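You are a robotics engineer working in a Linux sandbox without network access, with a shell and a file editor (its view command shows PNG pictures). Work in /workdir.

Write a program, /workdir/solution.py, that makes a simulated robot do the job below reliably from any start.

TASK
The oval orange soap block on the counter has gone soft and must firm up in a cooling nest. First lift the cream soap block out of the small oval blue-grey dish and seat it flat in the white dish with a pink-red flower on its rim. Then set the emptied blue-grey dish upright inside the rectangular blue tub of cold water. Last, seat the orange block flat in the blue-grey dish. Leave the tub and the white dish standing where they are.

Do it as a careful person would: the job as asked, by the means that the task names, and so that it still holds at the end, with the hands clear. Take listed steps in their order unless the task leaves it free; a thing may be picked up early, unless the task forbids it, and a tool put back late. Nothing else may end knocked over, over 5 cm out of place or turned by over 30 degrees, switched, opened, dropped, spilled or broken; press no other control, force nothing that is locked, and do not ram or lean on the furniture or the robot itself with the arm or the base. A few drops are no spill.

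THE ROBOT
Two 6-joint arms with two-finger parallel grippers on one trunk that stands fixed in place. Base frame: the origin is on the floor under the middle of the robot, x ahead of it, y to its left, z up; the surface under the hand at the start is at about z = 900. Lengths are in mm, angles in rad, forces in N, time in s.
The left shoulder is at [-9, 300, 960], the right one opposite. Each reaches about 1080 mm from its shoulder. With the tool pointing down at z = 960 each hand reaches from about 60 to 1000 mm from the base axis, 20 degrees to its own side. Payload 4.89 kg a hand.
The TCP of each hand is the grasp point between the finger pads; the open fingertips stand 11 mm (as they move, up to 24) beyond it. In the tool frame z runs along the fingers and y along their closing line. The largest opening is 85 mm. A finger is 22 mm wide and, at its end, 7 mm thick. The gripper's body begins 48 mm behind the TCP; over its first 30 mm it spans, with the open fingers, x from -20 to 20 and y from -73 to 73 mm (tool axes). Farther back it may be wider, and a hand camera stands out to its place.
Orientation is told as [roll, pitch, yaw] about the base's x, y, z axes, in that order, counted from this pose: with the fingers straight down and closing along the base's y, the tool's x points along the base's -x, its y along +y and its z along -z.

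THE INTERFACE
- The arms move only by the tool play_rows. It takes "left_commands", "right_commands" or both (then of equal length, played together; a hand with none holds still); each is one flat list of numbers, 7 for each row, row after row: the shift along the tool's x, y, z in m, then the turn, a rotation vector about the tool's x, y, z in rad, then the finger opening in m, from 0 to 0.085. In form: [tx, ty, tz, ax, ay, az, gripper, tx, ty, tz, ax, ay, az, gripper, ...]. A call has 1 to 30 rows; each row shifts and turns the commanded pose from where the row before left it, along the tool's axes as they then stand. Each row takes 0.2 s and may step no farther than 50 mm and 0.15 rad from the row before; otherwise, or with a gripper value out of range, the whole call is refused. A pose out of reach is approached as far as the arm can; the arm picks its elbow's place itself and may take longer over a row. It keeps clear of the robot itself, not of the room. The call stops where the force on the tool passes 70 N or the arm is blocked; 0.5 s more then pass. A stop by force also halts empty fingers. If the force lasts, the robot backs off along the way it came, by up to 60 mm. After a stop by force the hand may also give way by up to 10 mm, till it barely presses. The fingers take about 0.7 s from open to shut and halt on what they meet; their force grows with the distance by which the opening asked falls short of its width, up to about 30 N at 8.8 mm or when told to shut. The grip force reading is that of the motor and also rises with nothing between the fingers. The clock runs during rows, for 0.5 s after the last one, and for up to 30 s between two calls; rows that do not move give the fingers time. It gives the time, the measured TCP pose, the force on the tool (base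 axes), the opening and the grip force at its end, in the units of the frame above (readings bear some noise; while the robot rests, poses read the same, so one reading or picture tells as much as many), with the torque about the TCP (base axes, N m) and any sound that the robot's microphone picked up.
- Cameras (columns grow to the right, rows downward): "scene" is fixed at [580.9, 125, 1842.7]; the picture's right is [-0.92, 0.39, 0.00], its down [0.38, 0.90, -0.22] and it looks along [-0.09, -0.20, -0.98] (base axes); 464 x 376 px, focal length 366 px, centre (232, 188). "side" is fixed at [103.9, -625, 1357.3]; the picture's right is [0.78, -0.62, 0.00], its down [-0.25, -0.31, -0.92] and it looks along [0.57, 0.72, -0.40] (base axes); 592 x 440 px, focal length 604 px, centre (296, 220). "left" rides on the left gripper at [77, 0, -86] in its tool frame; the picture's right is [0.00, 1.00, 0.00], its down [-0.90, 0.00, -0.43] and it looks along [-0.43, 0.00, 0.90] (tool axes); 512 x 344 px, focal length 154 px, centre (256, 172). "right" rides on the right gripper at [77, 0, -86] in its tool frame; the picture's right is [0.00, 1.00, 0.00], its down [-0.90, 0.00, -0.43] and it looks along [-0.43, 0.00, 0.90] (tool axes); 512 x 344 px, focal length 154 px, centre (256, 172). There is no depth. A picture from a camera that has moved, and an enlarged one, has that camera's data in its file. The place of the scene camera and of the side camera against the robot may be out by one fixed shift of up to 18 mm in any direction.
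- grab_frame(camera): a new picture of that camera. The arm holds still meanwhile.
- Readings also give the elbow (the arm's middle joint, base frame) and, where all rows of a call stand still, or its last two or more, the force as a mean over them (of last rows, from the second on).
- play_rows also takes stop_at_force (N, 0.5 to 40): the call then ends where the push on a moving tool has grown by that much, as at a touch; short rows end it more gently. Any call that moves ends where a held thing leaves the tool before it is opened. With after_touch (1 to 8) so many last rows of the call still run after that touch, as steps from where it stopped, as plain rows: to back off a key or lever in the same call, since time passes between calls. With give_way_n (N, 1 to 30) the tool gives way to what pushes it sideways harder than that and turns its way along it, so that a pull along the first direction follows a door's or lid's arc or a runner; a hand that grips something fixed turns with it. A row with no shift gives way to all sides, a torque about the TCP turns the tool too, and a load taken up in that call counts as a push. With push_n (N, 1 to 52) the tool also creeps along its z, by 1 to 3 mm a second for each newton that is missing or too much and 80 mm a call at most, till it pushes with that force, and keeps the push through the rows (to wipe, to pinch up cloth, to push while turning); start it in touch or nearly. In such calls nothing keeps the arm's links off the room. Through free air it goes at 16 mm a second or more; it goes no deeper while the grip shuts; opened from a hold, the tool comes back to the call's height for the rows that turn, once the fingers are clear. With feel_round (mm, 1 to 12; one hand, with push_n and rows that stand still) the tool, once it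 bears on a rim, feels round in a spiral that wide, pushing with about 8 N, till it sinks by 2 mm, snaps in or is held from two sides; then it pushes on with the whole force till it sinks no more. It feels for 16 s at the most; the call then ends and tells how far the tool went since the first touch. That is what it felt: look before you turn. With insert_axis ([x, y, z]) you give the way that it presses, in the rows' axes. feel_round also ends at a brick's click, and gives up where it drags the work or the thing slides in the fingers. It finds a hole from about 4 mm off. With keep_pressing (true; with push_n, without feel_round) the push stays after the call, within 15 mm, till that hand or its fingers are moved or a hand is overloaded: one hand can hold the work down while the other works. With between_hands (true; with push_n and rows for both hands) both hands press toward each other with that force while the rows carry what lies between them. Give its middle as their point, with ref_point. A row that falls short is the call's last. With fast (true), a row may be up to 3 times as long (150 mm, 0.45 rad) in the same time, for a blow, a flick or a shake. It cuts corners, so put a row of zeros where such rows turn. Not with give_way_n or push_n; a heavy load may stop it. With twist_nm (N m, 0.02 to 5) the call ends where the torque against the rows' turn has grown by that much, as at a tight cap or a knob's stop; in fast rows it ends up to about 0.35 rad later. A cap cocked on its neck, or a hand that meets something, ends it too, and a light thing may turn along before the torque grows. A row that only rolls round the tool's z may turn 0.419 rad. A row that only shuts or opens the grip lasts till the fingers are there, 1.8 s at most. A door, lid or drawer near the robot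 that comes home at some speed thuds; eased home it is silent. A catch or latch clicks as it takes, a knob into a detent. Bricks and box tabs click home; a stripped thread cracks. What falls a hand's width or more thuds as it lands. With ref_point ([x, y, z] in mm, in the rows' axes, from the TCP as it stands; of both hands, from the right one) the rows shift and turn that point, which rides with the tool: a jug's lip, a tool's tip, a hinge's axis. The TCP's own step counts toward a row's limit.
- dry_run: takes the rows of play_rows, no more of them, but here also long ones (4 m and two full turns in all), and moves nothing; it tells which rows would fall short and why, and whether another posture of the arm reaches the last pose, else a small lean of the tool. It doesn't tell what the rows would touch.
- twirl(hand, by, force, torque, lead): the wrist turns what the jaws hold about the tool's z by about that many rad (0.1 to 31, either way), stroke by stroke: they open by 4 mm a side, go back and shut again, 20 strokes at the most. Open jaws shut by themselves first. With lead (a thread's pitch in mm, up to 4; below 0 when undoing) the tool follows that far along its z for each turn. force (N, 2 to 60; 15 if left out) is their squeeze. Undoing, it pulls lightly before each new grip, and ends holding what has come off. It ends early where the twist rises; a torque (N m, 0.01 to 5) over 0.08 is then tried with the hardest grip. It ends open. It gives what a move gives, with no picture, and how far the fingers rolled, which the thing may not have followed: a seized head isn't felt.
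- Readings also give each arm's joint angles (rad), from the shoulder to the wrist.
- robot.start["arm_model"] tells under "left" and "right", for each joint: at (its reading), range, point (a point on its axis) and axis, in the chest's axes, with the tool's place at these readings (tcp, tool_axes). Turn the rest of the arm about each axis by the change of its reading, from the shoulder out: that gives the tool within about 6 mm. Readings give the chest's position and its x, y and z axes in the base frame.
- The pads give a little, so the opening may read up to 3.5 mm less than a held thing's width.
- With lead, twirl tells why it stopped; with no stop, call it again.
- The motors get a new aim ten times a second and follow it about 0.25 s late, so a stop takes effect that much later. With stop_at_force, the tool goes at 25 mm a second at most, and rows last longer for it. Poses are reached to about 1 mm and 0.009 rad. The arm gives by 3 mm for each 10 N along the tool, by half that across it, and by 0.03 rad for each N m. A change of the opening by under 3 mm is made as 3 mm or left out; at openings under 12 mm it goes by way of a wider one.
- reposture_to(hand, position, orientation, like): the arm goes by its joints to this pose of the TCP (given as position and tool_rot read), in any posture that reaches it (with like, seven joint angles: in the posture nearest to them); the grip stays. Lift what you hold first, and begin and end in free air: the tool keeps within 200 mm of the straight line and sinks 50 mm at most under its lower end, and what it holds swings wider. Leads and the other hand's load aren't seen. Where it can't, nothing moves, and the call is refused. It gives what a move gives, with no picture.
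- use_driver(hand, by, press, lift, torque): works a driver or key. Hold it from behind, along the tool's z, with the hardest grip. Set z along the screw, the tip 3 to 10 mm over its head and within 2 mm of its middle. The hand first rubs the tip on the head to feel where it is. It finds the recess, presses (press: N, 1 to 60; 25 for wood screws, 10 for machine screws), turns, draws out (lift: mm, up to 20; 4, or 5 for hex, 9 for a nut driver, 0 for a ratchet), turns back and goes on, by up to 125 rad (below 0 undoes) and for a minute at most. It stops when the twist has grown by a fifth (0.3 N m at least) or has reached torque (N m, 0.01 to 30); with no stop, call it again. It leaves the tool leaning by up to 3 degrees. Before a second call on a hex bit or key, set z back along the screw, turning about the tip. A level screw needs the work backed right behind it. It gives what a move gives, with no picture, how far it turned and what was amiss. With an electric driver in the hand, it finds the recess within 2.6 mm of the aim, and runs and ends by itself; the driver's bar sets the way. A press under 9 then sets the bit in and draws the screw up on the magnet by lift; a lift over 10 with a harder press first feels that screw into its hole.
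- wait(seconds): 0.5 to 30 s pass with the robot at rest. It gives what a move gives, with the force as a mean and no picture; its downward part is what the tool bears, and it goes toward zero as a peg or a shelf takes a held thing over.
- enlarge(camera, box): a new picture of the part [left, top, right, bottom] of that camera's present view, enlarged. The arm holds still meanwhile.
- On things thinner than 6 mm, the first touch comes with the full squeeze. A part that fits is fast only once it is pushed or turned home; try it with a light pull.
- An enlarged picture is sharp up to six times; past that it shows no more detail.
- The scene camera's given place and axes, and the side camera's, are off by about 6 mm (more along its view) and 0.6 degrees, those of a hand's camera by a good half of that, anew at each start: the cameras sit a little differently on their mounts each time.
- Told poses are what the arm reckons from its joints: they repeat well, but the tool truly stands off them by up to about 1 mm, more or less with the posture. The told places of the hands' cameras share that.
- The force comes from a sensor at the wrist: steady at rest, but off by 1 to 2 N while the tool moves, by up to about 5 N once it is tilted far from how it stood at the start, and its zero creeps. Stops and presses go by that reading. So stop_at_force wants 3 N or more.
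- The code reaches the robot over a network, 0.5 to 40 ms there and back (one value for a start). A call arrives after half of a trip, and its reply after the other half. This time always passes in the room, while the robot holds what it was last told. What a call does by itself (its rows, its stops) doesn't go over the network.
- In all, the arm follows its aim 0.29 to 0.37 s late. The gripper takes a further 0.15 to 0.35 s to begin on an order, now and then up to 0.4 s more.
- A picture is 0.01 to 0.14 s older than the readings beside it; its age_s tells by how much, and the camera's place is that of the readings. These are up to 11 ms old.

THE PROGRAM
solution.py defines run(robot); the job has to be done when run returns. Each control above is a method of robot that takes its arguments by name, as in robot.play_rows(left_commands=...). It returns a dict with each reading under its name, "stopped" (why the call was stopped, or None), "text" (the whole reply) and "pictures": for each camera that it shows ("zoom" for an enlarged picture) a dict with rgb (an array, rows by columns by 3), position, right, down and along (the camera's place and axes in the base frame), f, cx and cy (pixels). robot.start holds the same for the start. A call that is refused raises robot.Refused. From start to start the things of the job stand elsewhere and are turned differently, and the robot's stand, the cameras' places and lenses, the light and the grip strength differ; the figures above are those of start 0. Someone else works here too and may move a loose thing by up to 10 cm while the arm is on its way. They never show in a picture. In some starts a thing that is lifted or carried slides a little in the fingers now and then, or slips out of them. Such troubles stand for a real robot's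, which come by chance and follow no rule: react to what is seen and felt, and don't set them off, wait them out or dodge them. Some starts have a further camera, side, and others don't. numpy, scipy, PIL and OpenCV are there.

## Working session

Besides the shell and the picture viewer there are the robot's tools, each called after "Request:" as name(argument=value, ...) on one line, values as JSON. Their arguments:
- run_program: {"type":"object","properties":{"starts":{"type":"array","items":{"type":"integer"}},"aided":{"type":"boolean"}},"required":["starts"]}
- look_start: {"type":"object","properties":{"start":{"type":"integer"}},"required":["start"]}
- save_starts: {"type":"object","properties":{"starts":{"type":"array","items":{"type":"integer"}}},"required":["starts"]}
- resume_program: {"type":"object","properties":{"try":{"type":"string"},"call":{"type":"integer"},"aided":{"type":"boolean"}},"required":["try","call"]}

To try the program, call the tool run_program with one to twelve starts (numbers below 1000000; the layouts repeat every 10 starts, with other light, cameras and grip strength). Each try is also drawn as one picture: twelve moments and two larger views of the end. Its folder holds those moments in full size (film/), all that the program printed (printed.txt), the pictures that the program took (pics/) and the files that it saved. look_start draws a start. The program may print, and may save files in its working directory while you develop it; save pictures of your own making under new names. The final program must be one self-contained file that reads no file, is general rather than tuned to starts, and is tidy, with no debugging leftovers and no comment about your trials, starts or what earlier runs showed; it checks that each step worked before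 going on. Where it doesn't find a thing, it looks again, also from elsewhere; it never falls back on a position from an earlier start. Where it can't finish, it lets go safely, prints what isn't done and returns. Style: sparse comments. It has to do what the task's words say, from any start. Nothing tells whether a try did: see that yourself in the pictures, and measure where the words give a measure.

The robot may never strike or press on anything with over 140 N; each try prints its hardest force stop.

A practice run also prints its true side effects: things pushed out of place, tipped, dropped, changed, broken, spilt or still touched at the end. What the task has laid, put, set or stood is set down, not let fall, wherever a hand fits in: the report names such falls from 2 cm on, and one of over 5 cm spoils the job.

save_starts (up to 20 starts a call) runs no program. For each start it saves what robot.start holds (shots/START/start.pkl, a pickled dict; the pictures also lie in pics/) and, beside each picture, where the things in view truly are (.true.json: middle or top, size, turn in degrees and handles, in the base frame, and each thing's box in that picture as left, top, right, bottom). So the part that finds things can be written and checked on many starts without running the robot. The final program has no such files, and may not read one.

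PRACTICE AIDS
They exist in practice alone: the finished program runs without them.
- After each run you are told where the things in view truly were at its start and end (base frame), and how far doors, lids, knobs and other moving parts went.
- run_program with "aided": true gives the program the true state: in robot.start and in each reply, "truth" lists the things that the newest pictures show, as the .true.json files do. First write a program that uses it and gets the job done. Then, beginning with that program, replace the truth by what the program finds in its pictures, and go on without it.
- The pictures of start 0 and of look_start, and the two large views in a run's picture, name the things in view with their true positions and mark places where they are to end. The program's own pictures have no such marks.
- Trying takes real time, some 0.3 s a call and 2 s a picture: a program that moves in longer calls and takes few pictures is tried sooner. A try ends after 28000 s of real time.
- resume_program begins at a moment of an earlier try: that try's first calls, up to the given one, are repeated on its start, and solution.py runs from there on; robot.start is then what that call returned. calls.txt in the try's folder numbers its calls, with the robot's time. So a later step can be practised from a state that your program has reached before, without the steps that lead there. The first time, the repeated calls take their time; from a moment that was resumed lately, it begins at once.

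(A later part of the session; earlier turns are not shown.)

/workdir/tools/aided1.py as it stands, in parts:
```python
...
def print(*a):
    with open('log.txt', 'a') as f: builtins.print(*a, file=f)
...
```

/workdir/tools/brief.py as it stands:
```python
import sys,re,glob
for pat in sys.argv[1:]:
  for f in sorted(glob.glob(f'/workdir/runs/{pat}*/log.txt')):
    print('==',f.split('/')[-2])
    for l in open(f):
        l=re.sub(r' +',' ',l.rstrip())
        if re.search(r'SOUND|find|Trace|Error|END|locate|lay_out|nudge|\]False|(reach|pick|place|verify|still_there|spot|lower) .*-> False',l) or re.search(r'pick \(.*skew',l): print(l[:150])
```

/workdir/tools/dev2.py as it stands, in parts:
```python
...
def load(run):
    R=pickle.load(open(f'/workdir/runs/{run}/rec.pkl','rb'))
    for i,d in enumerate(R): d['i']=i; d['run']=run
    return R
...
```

View /workdir/out/a.png

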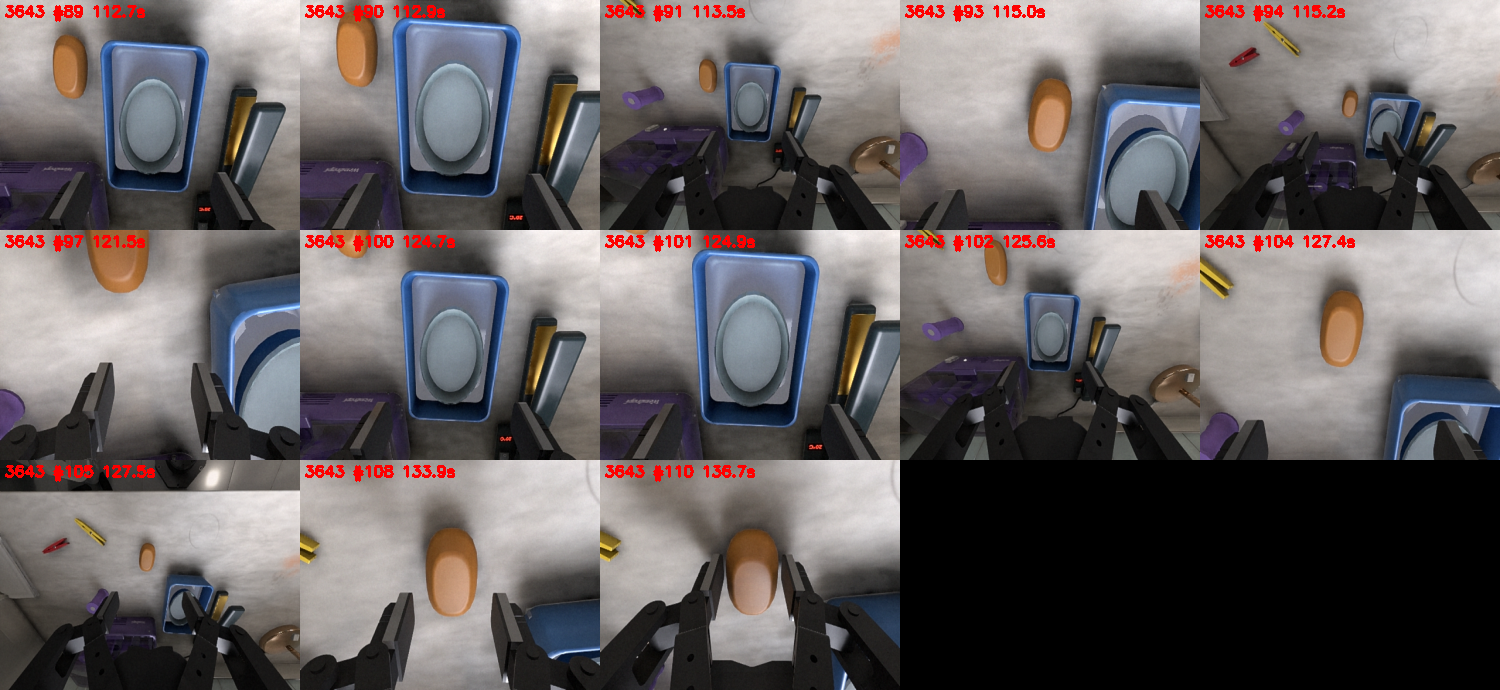

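View /workdir/out/c.png

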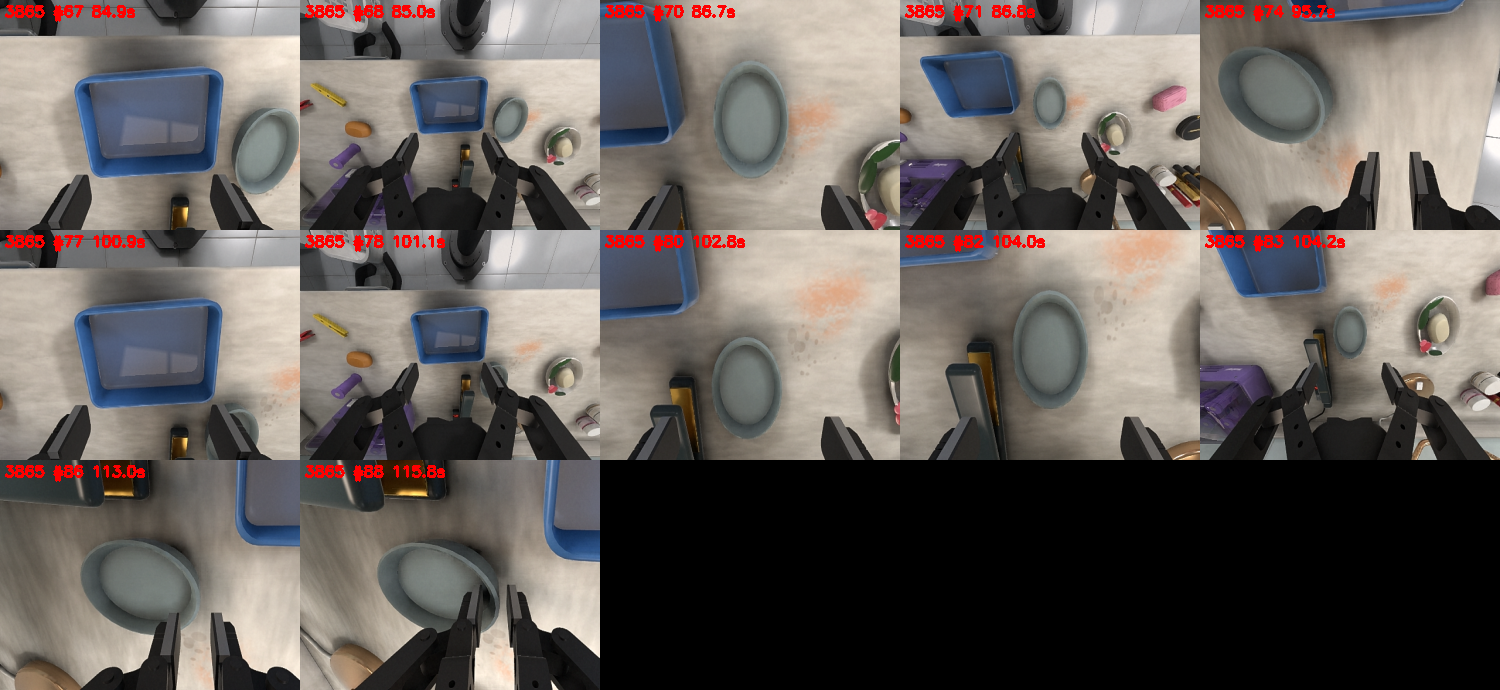

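View /workdir/out/d.png

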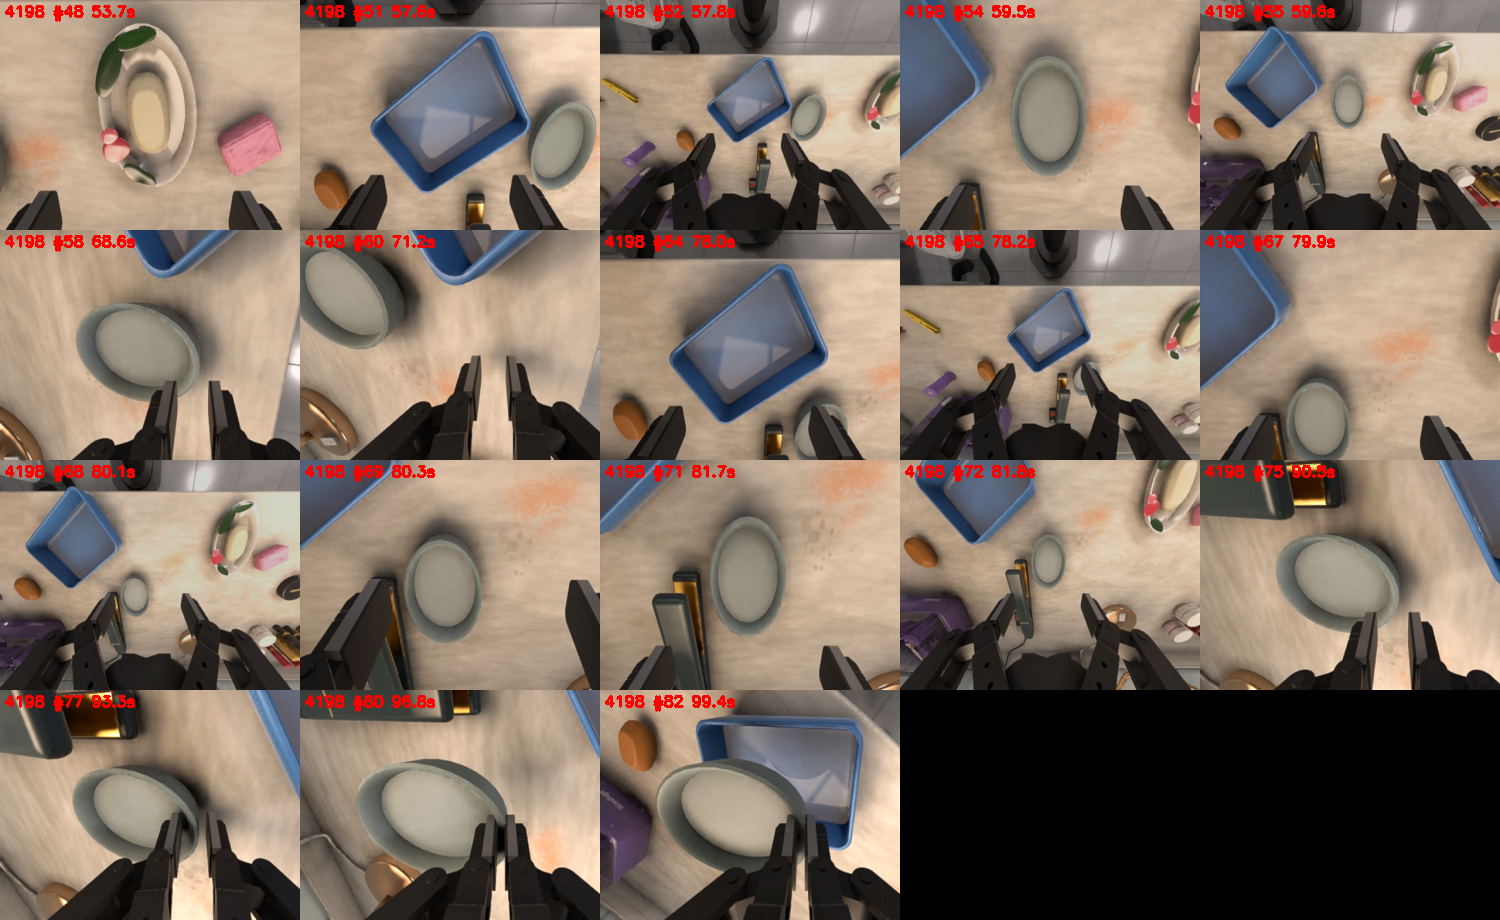

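View /workdir/out/e.png

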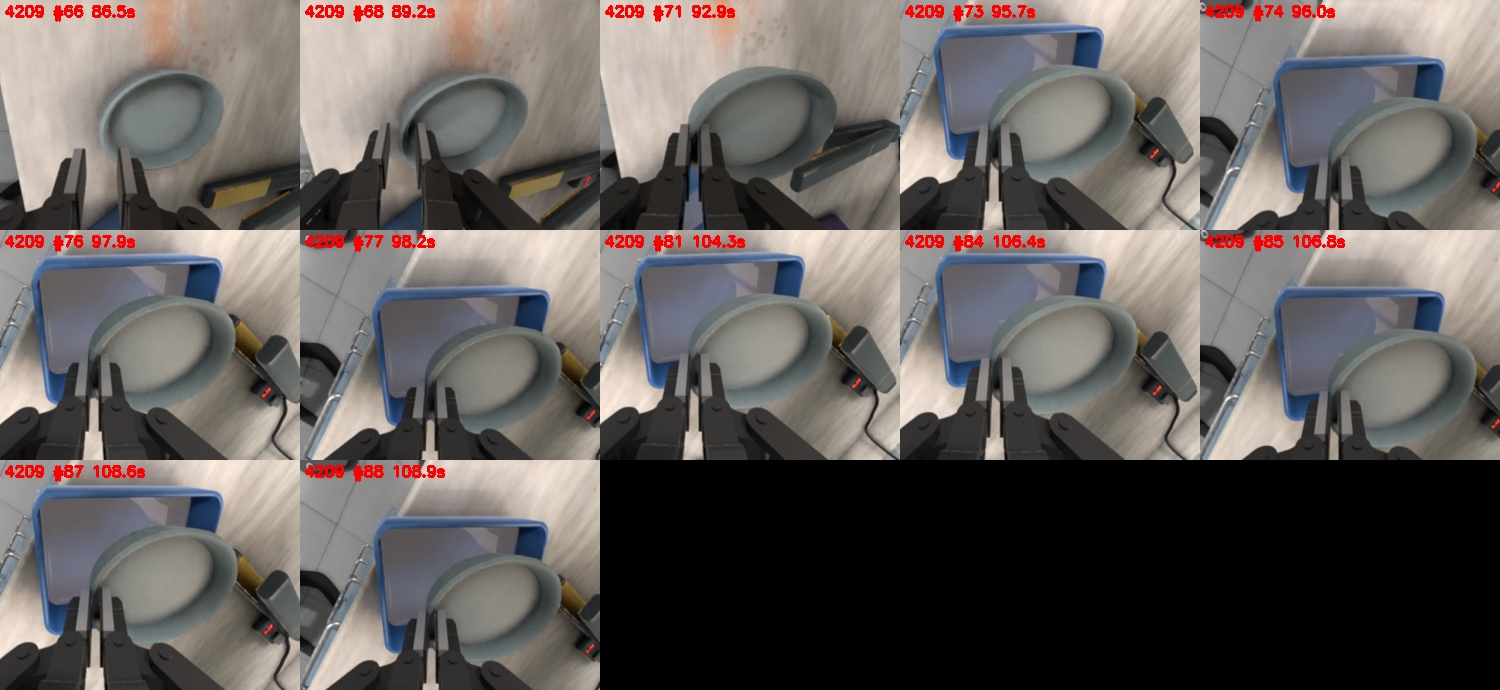

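```bash
cd /workdir && sed -n 66,96p runs/028_start4209/calls.txt; cat build.sh; cat src/shim.py; cat src/test_handled.py; cat src/stage_drop.py; ./build.sh; head -c 300 solution.py
```

```text
66 86.5 s enlarge
67 89.2 s play_rows
68 89.2 s enlarge
69 90.8 s play_rows
70 92.9 s play_rows
71 92.9 s enlarge
72 95.7 s play_rows
73 95.7 s enlarge
74 96.0 s enlarge
75 97.9 s play_rows
76 97.9 s enlarge
77 98.2 s enlarge
78 101.1 s play_rows
79 102.5 s play_rows
80 104.3 s play_rows
81 104.3 s enlarge
82 105.5 s play_rows
83 106.4 s play_rows
84 106.4 s enlarge
85 106.8 s enlarge
86 108.6 s play_rows
87 108.6 s enlarge
88 108.9 s enlarge
89 111.8 s play_rows
90 114.0 s play_rows
91 115.2 s play_rows
92 116.9 s play_rows
93 118.2 s play_rows
94 120.9 s play_rows
95 120.9 s enlarge
96 121.1 s enlarge
#!/bin/sh
cd /workdir
if [ "$1" = final ]; then cat src/vision.py src/job.py > solution.py; else cat src/vision.py src/job.py src/shim.py $1 > solution.py; fi
python -c "import solution" && rm -rf __pycache__


# ======================= development shim (not part of the final program)
import pickle as _pk, time as _time, traceback as _tb
_N = {CREAM: 'milk soap bar', ORANGE: 'honey soap bar', DISH: 'soap dish', TUB: 'tablet tub', FLOWERED: 'flower dish'}
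_S = dict(t=0.0, truth={}, rec=[], stack=[], job=None)
def _log(*a):
    with open('log.txt', 'a') as f: print('%6.1f' % _S['t'], ' ' * len(_S['stack']), *a, file=f)
def _f(x):
    if isinstance(x, Pose): return '[%.1f %.1f %.1f y%.1f t%.1f]' % (*x.p, np.degrees(x.yaw), np.degrees(x.tilt))
    if isinstance(x, Shape): return x.name.split()[0]
    if isinstance(x, Sighting): return '%s s%.2f e%.2f c%.2f v%.2f' % (_f(x.pose), x.score, x.edge, x.colour, x.seen)
    if isinstance(x, Grasp): return 'G%s' % ([g.index(x) for g in GRASPS.values() if x in g] or ['skew'])[0]
    if isinstance(x, (tuple, list)): return '(' + ' '.join(_f(y) for y in x) + ')'
    if isinstance(x, np.ndarray): return str(x.round(1))
    if isinstance(x, Camera): return x.name
    if isinstance(x, View): return 'V'
    if isinstance(x, float): return '%.1f' % x
    return str(x)
def _true(sh):
    t = _S['truth'].get(_N[sh])
    if not t: return None
    c = np.array(t.get('centre', t.get('top')), float)
    return c, t['yaw'] + (90 if sh in (DISH, FLOWERED) else 0), t.get('tilt', 0), t['at']
def _err(sh, pose):
    t = _true(sh)
    if t is None or pose is None: return ''
    c = pose @ (UP * {DISH: 14.3, TUB: 4, FLOWERED: 6}.get(sh, 0))
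    return 'ERR %s y%.1f tt%d%s' % ((c - t[0]).round(1), np.degrees(wrap(pose.yaw - np.radians(t[1]), sh.period)), t[2], '' if t[3] == len(_S['rec']) else ' (old)')
class _Robot:
    def __init__(s, r):
        s.r, s.start, s.Refused = r, r.start, r.Refused
        if not all(c in r.start.get('pictures', {}) for c in ('scene', 'left', 'right')):
            pics = {c: r.grab_frame(camera=c)['pictures'][c] for c in ('scene', 'left', 'right')}
            s.start = dict(r.wait(seconds=0.5), pictures=pics)
    def __getattr__(s, name):
        def call(**kw):
            r = getattr(s.r, name)(**kw)
            _S['t'] = r.get('time_s', _S['t'])
            if r.get('stopped'): _log('STOP', r['stopped'][:40], _S['job'].hand.name, r[_S['job'].hand.name + '_position'], r[_S['job'].hand.name + '_force'])
            if 'heard' in r.get('text', '') or 'sound' in r.get('text', ''): _log('SOUND', [l for l in r['text'].split('\n') if 'heard' in l or 'sound' in l])
            if name in ('grab_frame', 'enlarge'):
                for t in r.get('truth', []): _S['truth'][t['name']] = dict(t, at=len(_S['rec']) + 1)
                job = _S['job']; cam = kw['camera']
                d = dict(tag='/'.join(_S['stack']), cam=cam, pic=r['pictures']['zoom' if name == 'enlarge' else cam], zoom=name == 'enlarge', t=_S['t'], truth={k: dict(v) for k, v in _S['truth'].items()},
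                         known={k.name: (v.p, v.R) for k, v in job.known.items()}, cast=job.scene.cast)
                for h in job.hands:
                    if h.name == cam: d.update(side=cam, p=h.pose.p, R=h.pose.R, gap=h.gap, corr=h.correction.copy(), cast=h.cast, load=h.load and (h.load[0].name, h.load[1].p, h.load[1].R))
                _S['rec'].append(d)
            return r
        return call
def _wrap(cls, name, after):
    fn = getattr(cls, name)
    def w(self, *a, **k):
        _S['stack'].append(name + ''.join(':' + _f(x) for x in a if isinstance(x, Shape)))
        try: r = fn(self, *a, **k)
        finally: _S['stack'].pop()
        extra = after(self, a, r)
        if extra is not None: _log('#%d' % (len(_S['rec']) - 1), name, _f([x for x in a if isinstance(x, (Shape, Camera, Grasp))]), '->', _f(r), extra)
        return r
    setattr(cls, name, w)
_wrap(Job, 'match', lambda s, a, r: _err(a[0], r.pose))
_wrap(Job, 'locate', lambda s, a, r: _err(a[0], r) if r.tilt > 1e-3 else None)
_wrap(Job, 'still_there', lambda s, a, r: ' known ' + _err(a[0], s.known[a[0]]))
_wrap(Job, 'calibrate', lambda s, a, r: _f(s.hand.correction) + str(s.hand.calibrated))
_wrap(Job, 'check_load', lambda s, a, r: 'gap %.1f ' % s.hand.gap + _f(s.hand.pose @ s.hand.load[1]) + _err(s.hand.load[0], s.hand.pose @ s.hand.load[1]))
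_C = []
_wrap(Job, 'effort', lambda s, a, r: _C.append(int(round(r))))
def _pl(s, a, r):
    out = 'pick %s put %s' % (_C[-16::4], _C[-15::2]); _C.clear(); return out
_wrap(Job, 'plan', _pl)
_wrap(Job, 'open_spot', lambda s, a, r: _C.clear() or '')
for _n in ('pick', 'lower', 'place', 'verify', 'find', 'transfer', 'set_down', 'lay_out', 'nudge', 'reach', 'slide'):
    _wrap(Job, _n, lambda s, a, r: 'gap %.1f ' % s.hand.gap + _f(s.hand.pose.p) + _f(tool_angles(s.hand.pose)))
_wrap(Job, 'spot', lambda s, a, r: None if r else '')
_init = Job.__init__
def _i(self, robot): _S['job'] = self; _init(self, robot)
Job.__init__ = _i
_run = run
def run(robot):
    try: _run(_Robot(robot))
    except Exception: _log(_tb.format_exc()); raise
    finally:
        _log('END cpu %.0f' % _time.process_time()); _pk.dump(_S['rec'], open('rec.pkl', 'wb'))

_i2 = Job.__init__
def _i3(self, robot):
    _i2(self, robot); self.handled.add(DISH); self.unsettled.add(DISH)
Job.__init__ = _i3
STEPS = STEPS[1:]

# staged drops near the rim of each vessel (development only)
_lower = Job.lower
_dropped = {}
def _staged(self, vessel, place):
    hand = self.hand; thing = hand.load[0]
    if thing in _dropped or thing not in _WHICH: return _lower(self, vessel, place)
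    _dropped[thing] = 1
    rng = np.random.default_rng(int(1e4 * abs(hand.correction).sum()) + len(_dropped))
    way = (self.known[thing].p - self.known[vessel].p) * [1, 1, 0]; way /= np.linalg.norm(way)
    d = rng.uniform(*{CREAM: (25, 65), DISH: (25, 90), ORANGE: (22, 70)}[thing])
    hand.move(hand.pose.shifted(way * d), 22.0)
    squeeze = hand.opening
    hand.grip(hand.gap + 12); hand.play([np.zeros(6)] * 5); hand.grip(squeeze)
    _log('SOUND staged drop', thing.name, round(d))
    return False
Job.lower = _staged
_WHICH = (DISH,)
"""Cooling nest: cream soap into the flowered dish, grey dish into the tub, orange soap into the grey dish.

Things are found by matching shape models to the hand cameras' pictures. Lengths in mm, angles in rad.
"""
from dataclasses import dataclass
from itertools import product

import cv2
import n
```

Request:
run_program(starts=[4209], aided=true)

```text
start 4209: the program ran to its end; ended at 155 s after 123 calls; force stops 0; side effects: none; picture: runs/030_start4209/film.png
truly, at the start (base frame, mm): milk soap bar middle [580.0, 70.0, 929.0], turned 178.0 degrees; flower dish top [682.0, 236.0, 906.0], turned 43.0 degrees; soap dish middle [580.0, 70.0, 914.0], turned 90.0 degrees; tablet tub top [526.0, -106.0, 904.0], turned 34.0 degrees; honey soap bar middle [670.0, -330.0, 915.0], turned -11.0 degrees; grey dish top [580.0, 70.0, 916.0], turned 90.0 degrees; laundry tablet tub middle [526.0, -106.0, 925.0], turned 34.0 degrees; clothes peg jaw middle [517.0, -398.0, 905.0], turned to -0.0 degrees (shut 0.0, open 11.0); clothes peg middle [522.0, -402.0, 905.0], turned -130.0 degrees; heated roller middle [679.0, -410.0, 929.0], turned -90.0 degrees; make-up sponge middle [569.0, 370.0, 914.0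]; heated roller middle [802.0, -279.0, 973.0], turned -90.0 degrees; flowered soap dish middle [682.0, 236.0, 912.0], turned 43.0 degrees; heated roller middle [802.0, -333.0, 973.0], turned -90.0 degrees; roller heater lid middle [828.0, -360.0, 1007.0], turned to -0.0 degrees (shut 0.0, open 100.0); clothes peg middle [552.0, -499.0, 905.0], turned -70.0 degrees
truly, at the end (base frame, mm): milk soap bar middle [683.0, 236.0, 919.0], turned 134.0 degrees; flower dish top [682.0, 236.0, 906.0], turned 43.0 degrees; soap dish middle [535.0, -101.0, 918.0], turned 124.0 degrees; tablet tub top [526.0, -106.0, 904.0], turned 34.0 degrees; honey soap bar middle [533.0, -102.0, 935.0], turned 34.0 degrees; grey dish top [535.0, -101.0, 920.0], turned 124.0 degrees; clothes peg jaw middle [517.0, -398.0, 905.0], turned to -0.0 degrees (shut 0.0, open 11.0); clothes peg middle [522.0, -402.0, 905.0], turned -130.0 degrees; make-up sponge middle [569.0, 370.0, 914.0]; clothes peg jaw middle [546.0, -501.0, 905.0], turned to -0.0 degrees (shut 0.0, open 11.0); clothes peg middle [552.0, -499.0, 905.0], turned -70.0 degrees; mask spatula middle [548.0, 570.0, 902.0], turned -85.0 degrees; heated roller middle [679.0, -410.0, 929.0], turned -90.0 degrees; face powder compact lid middle [649.0, 490.0, 915.0], turned to -0.0 degrees (shut 0.0, open 150.0); face powder compact middle [649.0, 490.0, 905.0], turned -78.0 degrees; laundry tablet tub middle [526.0, -106.0, 925.0], turned 34.0 degrees
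truly, parts that move: clothes peg jaw turns from 0 (shut) to 11 (open) degrees: -0 at the start, -0 to -0 on the way, -0 at the end; roller heater lid turns from 0 (shut) to 100 (open) degrees: -0 at the start, -0 to -0 on the way, -0 at the end; make-up mirror head turns from -35 (shut) to 35 (open) degrees: 0 at the start, 0 to 0 on the way, 0 at the end; clothes peg jaw turns from 0 (shut) to 11 (open) degrees: -0 at the start, -0 to -0 on the way, -0 at the end; clothes peg jaw turns from 0 (shut) to 11 (open) degrees: -0 at the start, -0 to -0 on the way, -0 at the end; face powder compact lid turns from 0 (shut) to 150 (open) degrees: -0 at the start, -0 to -0 on the way, -0 at the end; make-up mirror switch turns from -7 (shut) to 7 (open) degrees: -7 at the start, -7 to -7 on the way, -7 at the end; straightener top arm turns from 0 (shut) to 9 (open) degrees: 9 at the start, 9 to 9 on the way, 9 at the end
Done: cream soap into the flowered dish
Done: blue-grey dish into the blue tub
Done: orange soap into the blue-grey dish
```

```bash
cd /workdir && cp out/solution_final_a.py solution.py && md5sum solution.py && cat src/vision.py src/job.py | md5sum && ls runs | tail -3 && cut -c1-170 runs/030_start4209/log.txt | sed -n 25,75p
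```

```text
34ef0aed9cbf3d953f6ec6e34f97d2f9  solution.py
34ef0aed9cbf3d953f6ec6e34f97d2f9  -
028_start4209
029_start3310
030_start4209
  54.5     #24 match (flowered) -> [682.0 235.4 900.0 y133.4 t0.0] s0.43 e0.55 c0.77 v1.00 ERR [ 0.  -0.6  0. ] y0.4 tt0
  54.5     #25 match (cream) -> [683.0 235.7 919.0 y133.9 t0.0] s0.61 e0.65 c0.94 v1.00 ERR [ 0.  -0.3  0. ] y-0.1 tt0
  54.5   #25 verify (cream flowered) -> True gap 85.3 [ 682.3  235.6 1049.8][-0. -0. -0.]
  54.5  #25 transfer (cream flowered) -> None gap 85.3 [ 682.3  235.6 1049.8][-0. -0. -0.]
  60.3     #26 match (blue) -> [521.7 -108.7 900.0 y34.1 t0.0] s0.69 e0.72 c0.95 v1.00 ERR [-4.3 -2.7  0. ] y0.1 tt0
  70.6   #29 calibrate (blue) -> None [-3.8  1.1  3.7]True
  74.1    #30 match (blue) -> [525.6 -107.9 900.0 y34.1 t0.0] s0.69 e0.72 c0.95 v1.00 ERR [-0.4 -1.9  0. ] y0.1 tt0
  76.2    #32 match (blue-grey) -> [578.9 68.5 900.0 y0.0 t0.0] s0.49 e0.54 c0.91 v1.00 ERR [-1.1 -1.5  0.3] y0.0 tt0
  76.2   #33 plan (blue-grey blue) -> (G0 0.0) pick [7, 9, 47, 10] put [15, 137, 129, 9, 13, 15, 16, 12]
  85.2     #34 still_there (blue-grey) -> True  known ERR [-1.1 -1.5  0.3] y0.0 tt0
  88.1     #35 still_there (blue-grey) -> True  known ERR [-1.1 -1.5  0.3] y0.0 tt0
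  88.1    #35 reach (blue-grey G0) -> True gap 20.1 [520.4  69.  940.7][ 0.3 -0.  -1.6]
  89.8   #35 pick (blue-grey G0) -> True gap 5.1 [520.4  69.  940.8][ 0.3 -0.  -1.6]
  91.8    #36 check_load () -> True gap 5.1 [578.1 67.8 981.6 y0.0 t0.1]ERR [ 1.1 -1.2 -0.1] y0.0 tt1
  94.4     #37 check_load () -> True gap 5.1 [534.3 -101.9 980.5 y34.1 t0.1]ERR [ 0.2  0.1 -1.2] y0.1 tt1
  94.4     #38 still_there (blue) -> True  known ERR [-0.4 -1.9  0. ] y0.1 tt0
  96.6     #39 check_load () -> True gap 5.1 [534.3 -102.5 960.1 y34.2 t0.1]ERR [ 1.3  0.5 -0.6] y0.2 tt1
  96.6     #40 still_there (blue) -> True  known ERR [-0.4 -1.9  0. ] y0.1 tt0
 102.0     STOP stopped in row 9 (right hand): the force right [484.7, -135.0, 944.5] [1.1, 0.5, 1.1]
 102.0    #40 lower (blue) -> True gap 5.1 [ 484.7 -135.   944.5][ 0.3 -0.  -1. ]
 102.0   #40 place (blue G0) -> True gap 5.1 [ 484.7 -135.   944.5][ 0.3 -0.  -1. ]
 109.1     #41 match (blue) -> [525.3 -107.9 900.0 y34.0 t0.0] s0.69 e0.72 c0.95 v1.00 ERR [-0.7 -1.9  0. ] y0.0 tt0
 109.1     #42 match (blue-grey) -> [533.2 -102.4 904.0 y34.4 t0.0] s0.41 e0.51 c0.82 v1.00 ERR [-1.8 -1.4  0.3] y0.4 tt0
 109.1   #42 verify (blue-grey blue) -> True gap 85.3 [ 525.7 -108.3 1049.9][ 0.  0. -0.]
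 109.1  #42 transfer (blue-grey blue) -> None gap 85.3 [ 525.7 -108.3 1049.9][ 0.  0. -0.]
 109.1   #42 calibrate (blue) -> None [-3.8  1.1  3.7]True
 109.1    #43 match (blue) -> [525.3 -107.9 900.0 y34.0 t0.0] s0.69 e0.72 c0.95 v1.00 ERR [-0.7 -1.9  0. ] y0.0 tt0
 109.1    #44 match (blue-grey) -> [533.2 -102.5 904.0 y34.4 t0.0] s0.42 e0.51 c0.82 v1.00 ERR [-1.8 -1.5  0.3] y0.4 tt0
 112.9    #46 match (orange) -> [669.4 -331.7 915.0 y-11.0 t0.0] s0.80 e0.84 c0.95 v1.00 ERR [-0.6 -1.7  0. ] y-0.0 tt0
 112.9   #47 plan (orange blue-grey) -> (G0 0.0) pick [54, 124, 583, 159] put [0, 227, 40, 1, 227, 0, 1, 40]
 119.4     #48 still_there (orange) -> True  known ERR [-0.6 -1.7  0. ] y-0.0 tt0
 122.0     #49 still_there (orange) -> True  known ERR [-0.6 -1.7  0. ] y-0.0 tt0
 122.0    #49 reach (orange G0) -> True gap 47.3 [ 669.3 -331.4  928.6][ 0.  -0.  -0.2]
 124.1   #49 pick (orange G0) -> True gap 38.1 [ 669.4 -331.4  928.9][-0.   0.  -0.2]
 126.4    #50 check_load () -> True gap 38.1 [669.4 -331.7 999.8 y-11.0 t0.3]ERR [-0.6 -0.7  0.8] y-0.0 tt1
 129.9     #51 check_load () -> True gap 38.1 [533.3 -101.9 999.3 y34.3 t0.1]ERR [ 0.3 -0.9  0.3] y0.3 tt1
 129.9     #52 still_there (blue-grey) -> True  known ERR [-1.8 -1.5  0.3] y0.4 tt0
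 132.5     #53 check_load () -> True gap 38.1 [533.0 -102.6 963.8 y34.3 t0.1]ERR [-0.  -0.6  0.8] y0.3 tt1
 132.5     #54 still_there (blue-grey) -> True  known ERR [-1.8 -1.5  0.3] y0.4 tt0
 136.3     STOP stopped in row 7 (right hand): the force right [533.3, -102.3, 949.5] [0.1, -0.2, 0.2]
 136.3    #54 lower (blue-grey) -> True gap 38.1 [ 533.3 -102.3  949.5][0.  0.  0.6]
 136.3   #54 place (blue-grey G0) -> True gap 38.1 [ 533.3 -102.3  949.5][0.  0.  0.6]
 142.7     #55 match (blue-grey) -> [534.8 -102.2 904.0 y37.6 t0.0] s0.29 e0.45 c0.63 v1.00 ERR [-0.2 -1.2  0.3] y3.6 tt0
 142.7     #56 match (orange) -> [533.3 -103.5 935.0 y31.8 t0.0] s0.76 e0.79 c0.97 v1.00 ERR [ 0.3 -1.5  0. ] y-2.2 tt0
 142.7   #56 verify (orange blue-grey) -> True gap 85.3 [ 533.  -102.1 1050.5][ 0.  0. -0.]
 142.7  #56 transfer (orange blue-grey) -> None gap 85.3 [ 533.  -102.1 1050.5][ 0.  0. -0.]
 142.7    #57 match (blue-grey) -> [533.0 -102.6 904.0 y34.4 t0.0] s0.29 e0.46 c0.62 v1.00 ERR [-2.  -1.6  0.3] y0.4 tt0
 142.7    #58 match (orange) -> [533.3 -103.5 935.0 y32.0 t0.0] s0.77 e0.79 c0.97 v1.00 ERR [ 0.3 -1.5  0. ] y-2.0 tt0
 142.7  #58 verify (orange blue-grey) -> True gap 85.3 [ 533.  -102.1 1050.5][ 0.  0. -0.]
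 142.7    #59 match (blue) -> [525.3 -108.0 900.0 y34.0 t0.0] s0.70 e0.73 c0.95 v1.00 ERR [-0.7 -2.   0. ] y0.0 tt0
 142.7    #60 match (blue-grey) -> [534.1 -102.5 904.0 y36.8 t0.0] s0.28 e0.45 c0.63 v1.00 ERR [-0.9 -1.5  0.3] y2.8 tt0
```

```bash
cd /workdir && cat > solution.py <<'EOF'
def run(robot):
    s = robot.start
    print(s["stopped"], s["right_position"], s["right_force"], s["right_finger_gap"])
    r = robot.wait(seconds=0.5)
    print(r["right_position"], r["right_force"])
EOF
```

```text
(no output)
```

Request:
resume_program(try="028_start4209", call=79)

```text
start 4209: the program ran to its end; ended at 103 s after 1 calls; force stops 0; side effects: grey dish is still touched; picture: runs/031_start4209/film.png
truly, at the start (base frame, mm): milk soap bar middle [580.0, 70.0, 929.0], turned 178.0 degrees; flower dish top [682.0, 236.0, 906.0], turned 43.0 degrees; soap dish middle [580.0, 70.0, 914.0], turned 90.0 degrees; tablet tub top [526.0, -106.0, 904.0], turned 34.0 degrees; honey soap bar middle [670.0, -330.0, 915.0], turned -11.0 degrees; grey dish top [580.0, 70.0, 916.0], turned 90.0 degrees; laundry tablet tub middle [526.0, -106.0, 925.0], turned 34.0 degrees; clothes peg jaw middle [517.0, -398.0, 905.0], turned to -0.0 degrees (shut 0.0, open 11.0); clothes peg middle [522.0, -402.0, 905.0], turned -130.0 degrees; heated roller middle [679.0, -410.0, 929.0], turned -90.0 degrees; make-up sponge middle [569.0, 370.0, 914.0]; heated roller middle [802.0, -279.0, 973.0], turned -90.0 degrees; flowered soap dish middle [682.0, 236.0, 912.0], turned 43.0 degrees; heated roller middle [802.0, -333.0, 973.0], turned -90.0 degrees; roller heater lid middle [828.0, -360.0, 1007.0], turned to -0.0 degrees (shut 0.0, open 100.0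); clothes peg middle [552.0, -499.0, 905.0], turned -70.0 degrees
truly, at the end (base frame, mm): milk soap bar middle [682.0, 236.0, 919.0], turned 133.0 degrees; flower dish top [682.0, 236.0, 906.0], turned 43.0 degrees; soap dish middle [534.0, -102.0, 919.0], turned 124.0 degrees; tablet tub top [526.0, -106.0, 904.0], turned 34.0 degrees; honey soap bar middle [670.0, -330.0, 915.0], turned -11.0 degrees; grey dish top [534.0, -102.0, 920.0], turned 124.0 degrees; laundry tablet tub middle [526.0, -106.0, 925.0], turned 34.0 degrees; clothes peg jaw middle [517.0, -398.0, 905.0], turned to -0.0 degrees (shut 0.0, open 11.0); clothes peg middle [522.0, -402.0, 905.0], turned -130.0 degrees; straightener top arm middle [773.0, -40.0, 945.0], turned to 9.0 degrees (shut 0.0, open 9.0); make-up sponge middle [569.0, 370.0, 914.0]; hair unit top drawer middle [644.0, -350.0, 754.0], slid to 0.0 (shut 0.0, open 343.0); heated roller middle [679.0, -410.0, 929.0], turned -90.0 degrees; hair straightener middle [790.0, -54.0, 915.0], turned -90.0 degrees; heated roller middle [802.0, -279.0, 973.0], turned -90.0 degrees; mask spatula middle [548.0, 570.0, 902.0], turned -85.0 degrees
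truly, parts that move: clothes peg jaw turns from 0 (shut) to 11 (open) degrees: -0 at the start, -0 to -0 on the way, -0 at the end; roller heater lid turns from 0 (shut) to 100 (open) degrees: -0 at the start, -0 to -0 on the way, -0 at the end; make-up mirror head turns from -35 (shut) to 35 (open) degrees: 0 at the start, 0 to 0 on the way, 0 at the end; clothes peg jaw turns from 0 (shut) to 11 (open) degrees: -0 at the start, -0 to -0 on the way, -0 at the end; clothes peg jaw turns from 0 (shut) to 11 (open) degrees: -0 at the start, -0 to -0 on the way, -0 at the end; face powder compact lid turns from 0 (shut) to 150 (open) degrees: -0 at the start, -0 to -0 on the way, -0 at the end; make-up mirror switch turns from -7 (shut) to 7 (open) degrees: -7 at the start, -7 to -7 on the way, -7 at the end; straightener top arm turns from 0 (shut) to 9 (open) degrees: 9 at the start, 9 to 9 on the way, 9 at the end
stopped in row 4 (right hand): the force on the tool changed by as much as was asked; the commanded pose now lies on the row's line, as far along as the tool got [485.1, -135.4, 950.7] [1.2, 0.0, 2.0] 5.1
[485.1, -135.4, 950.7] [1.1, -0.2, 1.4]
```

```bash
cd /workdir && cp out/solution_final_a.py solution.py && md5sum solution.py
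```

```text
34ef0aed9cbf3d953f6ec6e34f97d2f9  solution.py
```

```bash
cd /workdir && python tools/brief.py 029 | head -70; cat > tools/s5.py <<'EOF'
import sys; sys.path.insert(0,'/workdir/tools')
from dev2 import *
R=load('029_start3310')
for d in R: 
    if 'blue-grey' in d['tag'] and d['zoom']: print(d['i'],d['tag'][-40:],d['truth'].get('soap dish'))
EOF
python tools/s5.py | cut -c1-230; nproc
```

```text
== 029_start3310
 128.8 #17 locate (blue-grey) -> [656.8 -138.3 915.1 y1.9 t14.8] ERR [ 0. -8.8 -2.1] y-2.1 tt50
 140.7 #19 still_there (blue-grey) -> False known ERR [ 0. -8.8 -2.1] y-2.1 tt50
 140.7 #19 reach (blue-grey G0) -> False gap 20.0 [ 581.5 -120.3 992.3][ 0.3 -0.3 -1.6]
 140.7 #19 pick (blue-grey G0) -> False gap 20.0 [ 581.5 -120.3 992.3][ 0.3 -0.3 -1.6]
 150.6 #23 locate (blue-grey) -> [657.7 -137.8 913.4 y0.1 t15.4] ERR [ 0.6 -8.2 -3.8] y-3.9 tt50
 167.1 #26 reach (blue-grey G0) -> False gap 20.0 [ 577.4 -114.1 1000.2][ 0.3 -0.3 -1.6]
 167.1 #26 pick (blue-grey G0) -> False gap 20.0 [ 577.4 -114.1 1000.2][ 0.3 -0.3 -1.6]
 177.0 #30 locate (blue-grey) -> [680.5 -120.8 916.2 y3.5 t37.5] ERR [-0.3 -0.5 -1.4] y-4.5 tt41
 251.1 END cpu 24
5 spot:blue-grey {'name': 'soap dish', 'centre': [656.0, -126.0, 931.0], 'size': [82.0, 113.0, 29.0], 'yaw': 94.0, 'tilt': 50, 'foot_top_z': [886.0, 975.0], 'at': 6}
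8 lue-grey:blue/calibrate:blue/locate:blue {'name': 'soap dish', 'centre': [656.0, -126.0, 931.0], 'size': [82.0, 113.0, 29.0], 'yaw': 94.0, 'tilt': 50, 'foot_top_z': [886.0, 975.0], 'at': 9}
9 transfer:blue-grey:blue/calibrate:blue {'name': 'soap dish', 'centre': [656.0, -126.0, 931.0], 'size': [82.0, 113.0, 29.0], 'yaw': 94.0, 'tilt': 50, 'foot_top_z': [886.0, 975.0], 'at': 10}
10 transfer:blue-grey:blue/calibrate:blue {'name': 'soap dish', 'centre': [656.0, -126.0, 931.0], 'size': [82.0, 113.0, 29.0], 'yaw': 94.0, 'tilt': 50, 'foot_top_z': [886.0, 975.0], 'at': 11}
11 transfer:blue-grey:blue/calibrate:blue {'name': 'soap dish', 'centre': [656.0, -126.0, 931.0], 'size': [82.0, 113.0, 29.0], 'yaw': 94.0, 'tilt': 50, 'foot_top_z': [886.0, 975.0], 'at': 12}
12 transfer:blue-grey:blue/locate:blue {'name': 'soap dish', 'centre': [656.0, -126.0, 931.0], 'size': [82.0, 113.0, 29.0], 'yaw': 94.0, 'tilt': 50, 'foot_top_z': [886.0, 975.0], 'at': 13}
14 transfer:blue-grey:blue/locate:blue-grey {'name': 'soap dish', 'centre': [656.0, -126.0, 931.0], 'size': [82.0, 113.0, 29.0], 'yaw': 94.0, 'tilt': 50, 'foot_top_z': [886.0, 975.0], 'at': 15}
15 transfer:blue-grey:blue/locate:blue-grey {'name': 'soap dish', 'centre': [656.0, -126.0, 931.0], 'size': [82.0, 113.0, 29.0], 'yaw': 94.0, 'tilt': 50, 'foot_top_z': [886.0, 975.0], 'at': 16}
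16 transfer:blue-grey:blue/locate:blue-grey {'name': 'soap dish', 'centre': [656.0, -126.0, 931.0], 'size': [82.0, 113.0, 29.0], 'yaw': 94.0, 'tilt': 50, 'foot_top_z': [886.0, 975.0], 'at': 17}
17 transfer:blue-grey:blue/locate:blue-grey {'name': 'soap dish', 'centre': [656.0, -126.0, 931.0], 'size': [82.0, 113.0, 29.0], 'yaw': 94.0, 'tilt': 50, 'foot_top_z': [886.0, 975.0], 'at': 18}
19 ey/reach:blue-grey/still_there:blue-grey {'name': 'soap dish', 'centre': [656.0, -126.0, 931.0], 'size': [82.0, 113.0, 29.0], 'yaw': 94.0, 'tilt': 50, 'foot_top_z': [886.0, 975.0], 'at': 20}
20 transfer:blue-grey:blue/locate:blue {'name': 'soap dish', 'centre': [656.0, -126.0, 931.0], 'size': [82.0, 113.0, 29.0], 'yaw': 94.0, 'tilt': 50, 'foot_top_z': [886.0, 975.0], 'at': 21}
22 transfer:blue-grey:blue/locate:blue-grey {'name': 'soap dish', 'centre': [656.0, -126.0, 931.0], 'size': [82.0, 113.0, 29.0], 'yaw': 94.0, 'tilt': 50, 'foot_top_z': [886.0, 975.0], 'at': 23}
23 transfer:blue-grey:blue/locate:blue-grey {'name': 'soap dish', 'centre': [656.0, -126.0, 931.0], 'size': [82.0, 113.0, 29.0], 'yaw': 94.0, 'tilt': 50, 'foot_top_z': [886.0, 975.0], 'at': 24}
25 ey/reach:blue-grey/still_there:blue-grey {'name': 'soap dish', 'centre': [656.0, -126.0, 931.0], 'size': [82.0, 113.0, 29.0], 'yaw': 94.0, 'tilt': 50, 'foot_top_z': [886.0, 975.0], 'at': 26}
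26 ey/reach:blue-grey/still_there:blue-grey {'name': 'soap dish', 'centre': [680.0, -129.0, 929.0], 'size': [82.0, 113.0, 29.0], 'yaw': 98.0, 'tilt': 41, 'foot_top_z': [886.0, 972.0], 'at': 27}
27 transfer:blue-grey:blue/locate:blue {'name': 'soap dish', 'centre': [680.0, -129.0, 929.0], 'size': [82.0, 113.0, 29.0], 'yaw': 98.0, 'tilt': 41, 'foot_top_z': [887.0, 971.0], 'at': 28}
29 transfer:blue-grey:blue/locate:blue-grey {'name': 'soap dish', 'centre': [680.0, -129.0, 929.0], 'size': [82.0, 113.0, 29.0], 'yaw': 98.0, 'tilt': 41, 'foot_top_z': [887.0, 971.0], 'at': 30}
30 transfer:blue-grey:blue/locate:blue-grey {'name': 'soap dish', 'centre': [680.0, -129.0, 929.0], 'size': [82.0, 113.0, 29.0], 'yaw': 98.0, 'tilt': 41, 'foot_top_z': [887.0, 971.0], 'at': 31}
32 ey/reach:blue-grey/still_there:blue-grey {'name': 'soap dish', 'centre': [680.0, -129.0, 929.0], 'size': [82.0, 113.0, 29.0], 'yaw': 98.0, 'tilt': 41, 'foot_top_z': [887.0, 971.0], 'at': 33}
33 ey/reach:blue-grey/still_there:blue-grey {'name': 'soap dish', 'centre': [680.0, -129.0, 929.0], 'size': [82.0, 113.0, 29.0], 'yaw': 98.0, 'tilt': 41, 'foot_top_z': [887.0, 971.0], 'at': 34}
34 fer:blue-grey:blue/place:blue/check_load {'name': 'soap dish', 'centre': [679.0, -131.0, 1016.0], 'size': [82.0, 113.0, 29.0], 'yaw': 98.0, 'tilt': 41, 'foot_top_z': [973.0, 1059.0], 'at': 35}
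35 ey:blue/place:blue/lower:blue/check_load {'name': 'soap dish', 'centre': [703.0, -225.0, 997.0], 'size': [82.0, 113.0, 29.0], 'yaw': 88.0, 'tilt': 3, 'foot_top_z': [981.0, 1014.0], 'at': 36}
36 e/place:blue/lower:blue/still_there:blue {'name': 'soap dish', 'centre': [702.0, -225.0, 997.0], 'size': [82.0, 113.0, 29.0], 'yaw': 88.0, 'tilt': 4, 'foot_top_z': [980.0, 1014.0], 'at': 37}
37 ey:blue/place:blue/lower:blue/check_load {'name': 'soap dish', 'centre': [701.0, -225.0, 975.0], 'size': [82.0, 113.0, 29.0], 'yaw': 88.0, 'tilt': 3, 'foot_top_z': [958.0, 991.0], 'at': 38}
38 e/place:blue/lower:blue/still_there:blue {'name': 'soap dish', 'centre': [701.0, -225.0, 975.0], 'size': [82.0, 113.0, 29.0], 'yaw': 89.0, 'tilt': 3, 'foot_top_z': [958.0, 992.0], 'at': 39}
39 y:blue/verify:blue-grey:blue/locate:blue {'name': 'soap dish', 'centre': [702.0, -225.0, 918.0], 'size': [82.0, 113.0, 29.0], 'yaw': 89.0, 'tilt': 0, 'foot_top_z': [904.0, 933.0], 'at': 40}
40 e/verify:blue-grey:blue/locate:blue-grey {'name': 'soap dish', 'centre': [702.0, -225.0, 918.0], 'size': [82.0, 113.0, 29.0], 'yaw': 89.0, 'tilt': 0, 'foot_top_z': [904.0, 933.0], 'at': 41}
41 transfer:orange:blue-grey/locate:blue {'name': 'soap dish', 'centre': [702.0, -225.0, 918.0], 'size': [82.0, 113.0, 29.0], 'yaw': 89.0, 'tilt': 0, 'foot_top_z': [904.0, 933.0], 'at': 42}
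42 ansfer:orange:blue-grey/locate:blue-grey {'name': 'soap dish', 'centre': [702.0, -225.0, 918.0], 'size': [82.0, 113.0, 29.0], 'yaw': 89.0, 'tilt': 0, 'foot_top_z': [904.0, 933.0], 'at': 43}
44 transfer:orange:blue-grey/locate:orange {'name': 'soap dish', 'centre': [702.0, -225.0, 918.0], 'size': [82.0, 113.0, 29.0], 'yaw': 89.0, 'tilt': 0, 'foot_top_z': [904.0, 933.0], 'at': 45}
46 k:orange/reach:orange/still_there:orange {'name': 'soap dish', 'centre': [702.0, -225.0, 918.0], 'size': [82.0, 113.0, 29.0], 'yaw': 89.0, 'tilt': 0, 'foot_top_z': [904.0, 933.0], 'at': 47}
47 k:orange/reach:orange/still_there:orange {'name': 'soap dish', 'centre': [702.0, -225.0, 918.0], 'size': [82.0, 113.0, 29.0], 'yaw': 89.0, 'tilt': 0, 'foot_top_z': [904.0, 933.0], 'at': 48}
48 nge:blue-grey/place:blue-grey/check_load {'name': 'soap dish', 'centre': [702.0, -225.0, 918.0], 'size': [82.0, 113.0, 29.0], 'yaw': 89.0, 'tilt': 0, 'foot_top_z': [904.0, 933.0], 'at': 49}
49 ace:blue-grey/lower:blue-grey/check_load {'name': 'soap dish', 'centre': [702.0, -225.0, 918.0], 'size': [82.0, 113.0, 29.0], 'yaw': 89.0, 'tilt': 0, 'foot_top_z': [904.0, 933.0], 'at': 50}
50 ey/lower:blue-grey/still_there:blue-grey {'name': 'soap dish', 'centre': [702.0, -225.0, 918.0], 'size': [82.0, 113.0, 29.0], 'yaw': 89.0, 'tilt': 0, 'foot_top_z': [904.0, 933.0], 'at': 51}
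51 ace:blue-grey/lower:blue-grey/check_load {'name': 'soap dish', 'centre': [702.0, -225.0, 918.0], 'size': [82.0, 113.0, 29.0], 'yaw': 89.0, 'tilt': 0, 'foot_top_z': [904.0, 933.0], 'at': 52}
52 ey/lower:blue-grey/still_there:blue-grey {'name': 'soap dish', 'centre': [702.0, -225.0, 918.0], 'size': [82.0, 113.0, 29.0], 'yaw': 89.0, 'tilt': 0, 'foot_top_z': [904.0, 933.0], 'at': 53}
53 verify:orange:blue-grey/locate:blue-grey {'name': 'soap dish', 'centre': [702.0, -225.0, 918.0], 'size': [82.0, 113.0, 29.0], 'yaw': 89.0, 'tilt': 0, 'foot_top_z': [904.0, 933.0], 'at': 54}
54 ey/verify:orange:blue-grey/locate:orange {'name': 'soap dish', 'centre': [702.0, -225.0, 918.0], 'size': [82.0, 113.0, 29.0], 'yaw': 89.0, 'tilt': 0, 'foot_top_z': [904.0, 933.0], 'at': 55}
55 verify:orange:blue-grey/locate:blue-grey {'name': 'soap dish', 'centre': [702.0, -225.0, 918.0], 'size': [82.0, 113.0, 29.0], 'yaw': 89.0, 'tilt': 0, 'foot_top_z': [904.0, 933.0], 'at': 56}
56 verify:orange:blue-grey/locate:orange {'name': 'soap dish', 'centre': [702.0, -225.0, 918.0], 'size': [82.0, 113.0, 29.0], 'yaw': 89.0, 'tilt': 0, 'foot_top_z': [904.0, 933.0], 'at': 57}
57 verify:blue-grey:blue/locate:blue {'name': 'soap dish', 'centre': [702.0, -225.0, 918.0], 'size': [82.0, 113.0, 29.0], 'yaw': 89.0, 'tilt': 0, 'foot_top_z': [904.0, 933.0], 'at': 58}
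58 verify:blue-grey:blue/locate:blue-grey {'name': 'soap dish', 'centre': [702.0, -225.0, 918.0], 'size': [82.0, 113.0, 29.0], 'yaw': 89.0, 'tilt': 0, 'foot_top_z': [904.0, 933.0], 'at': 59}
2
```

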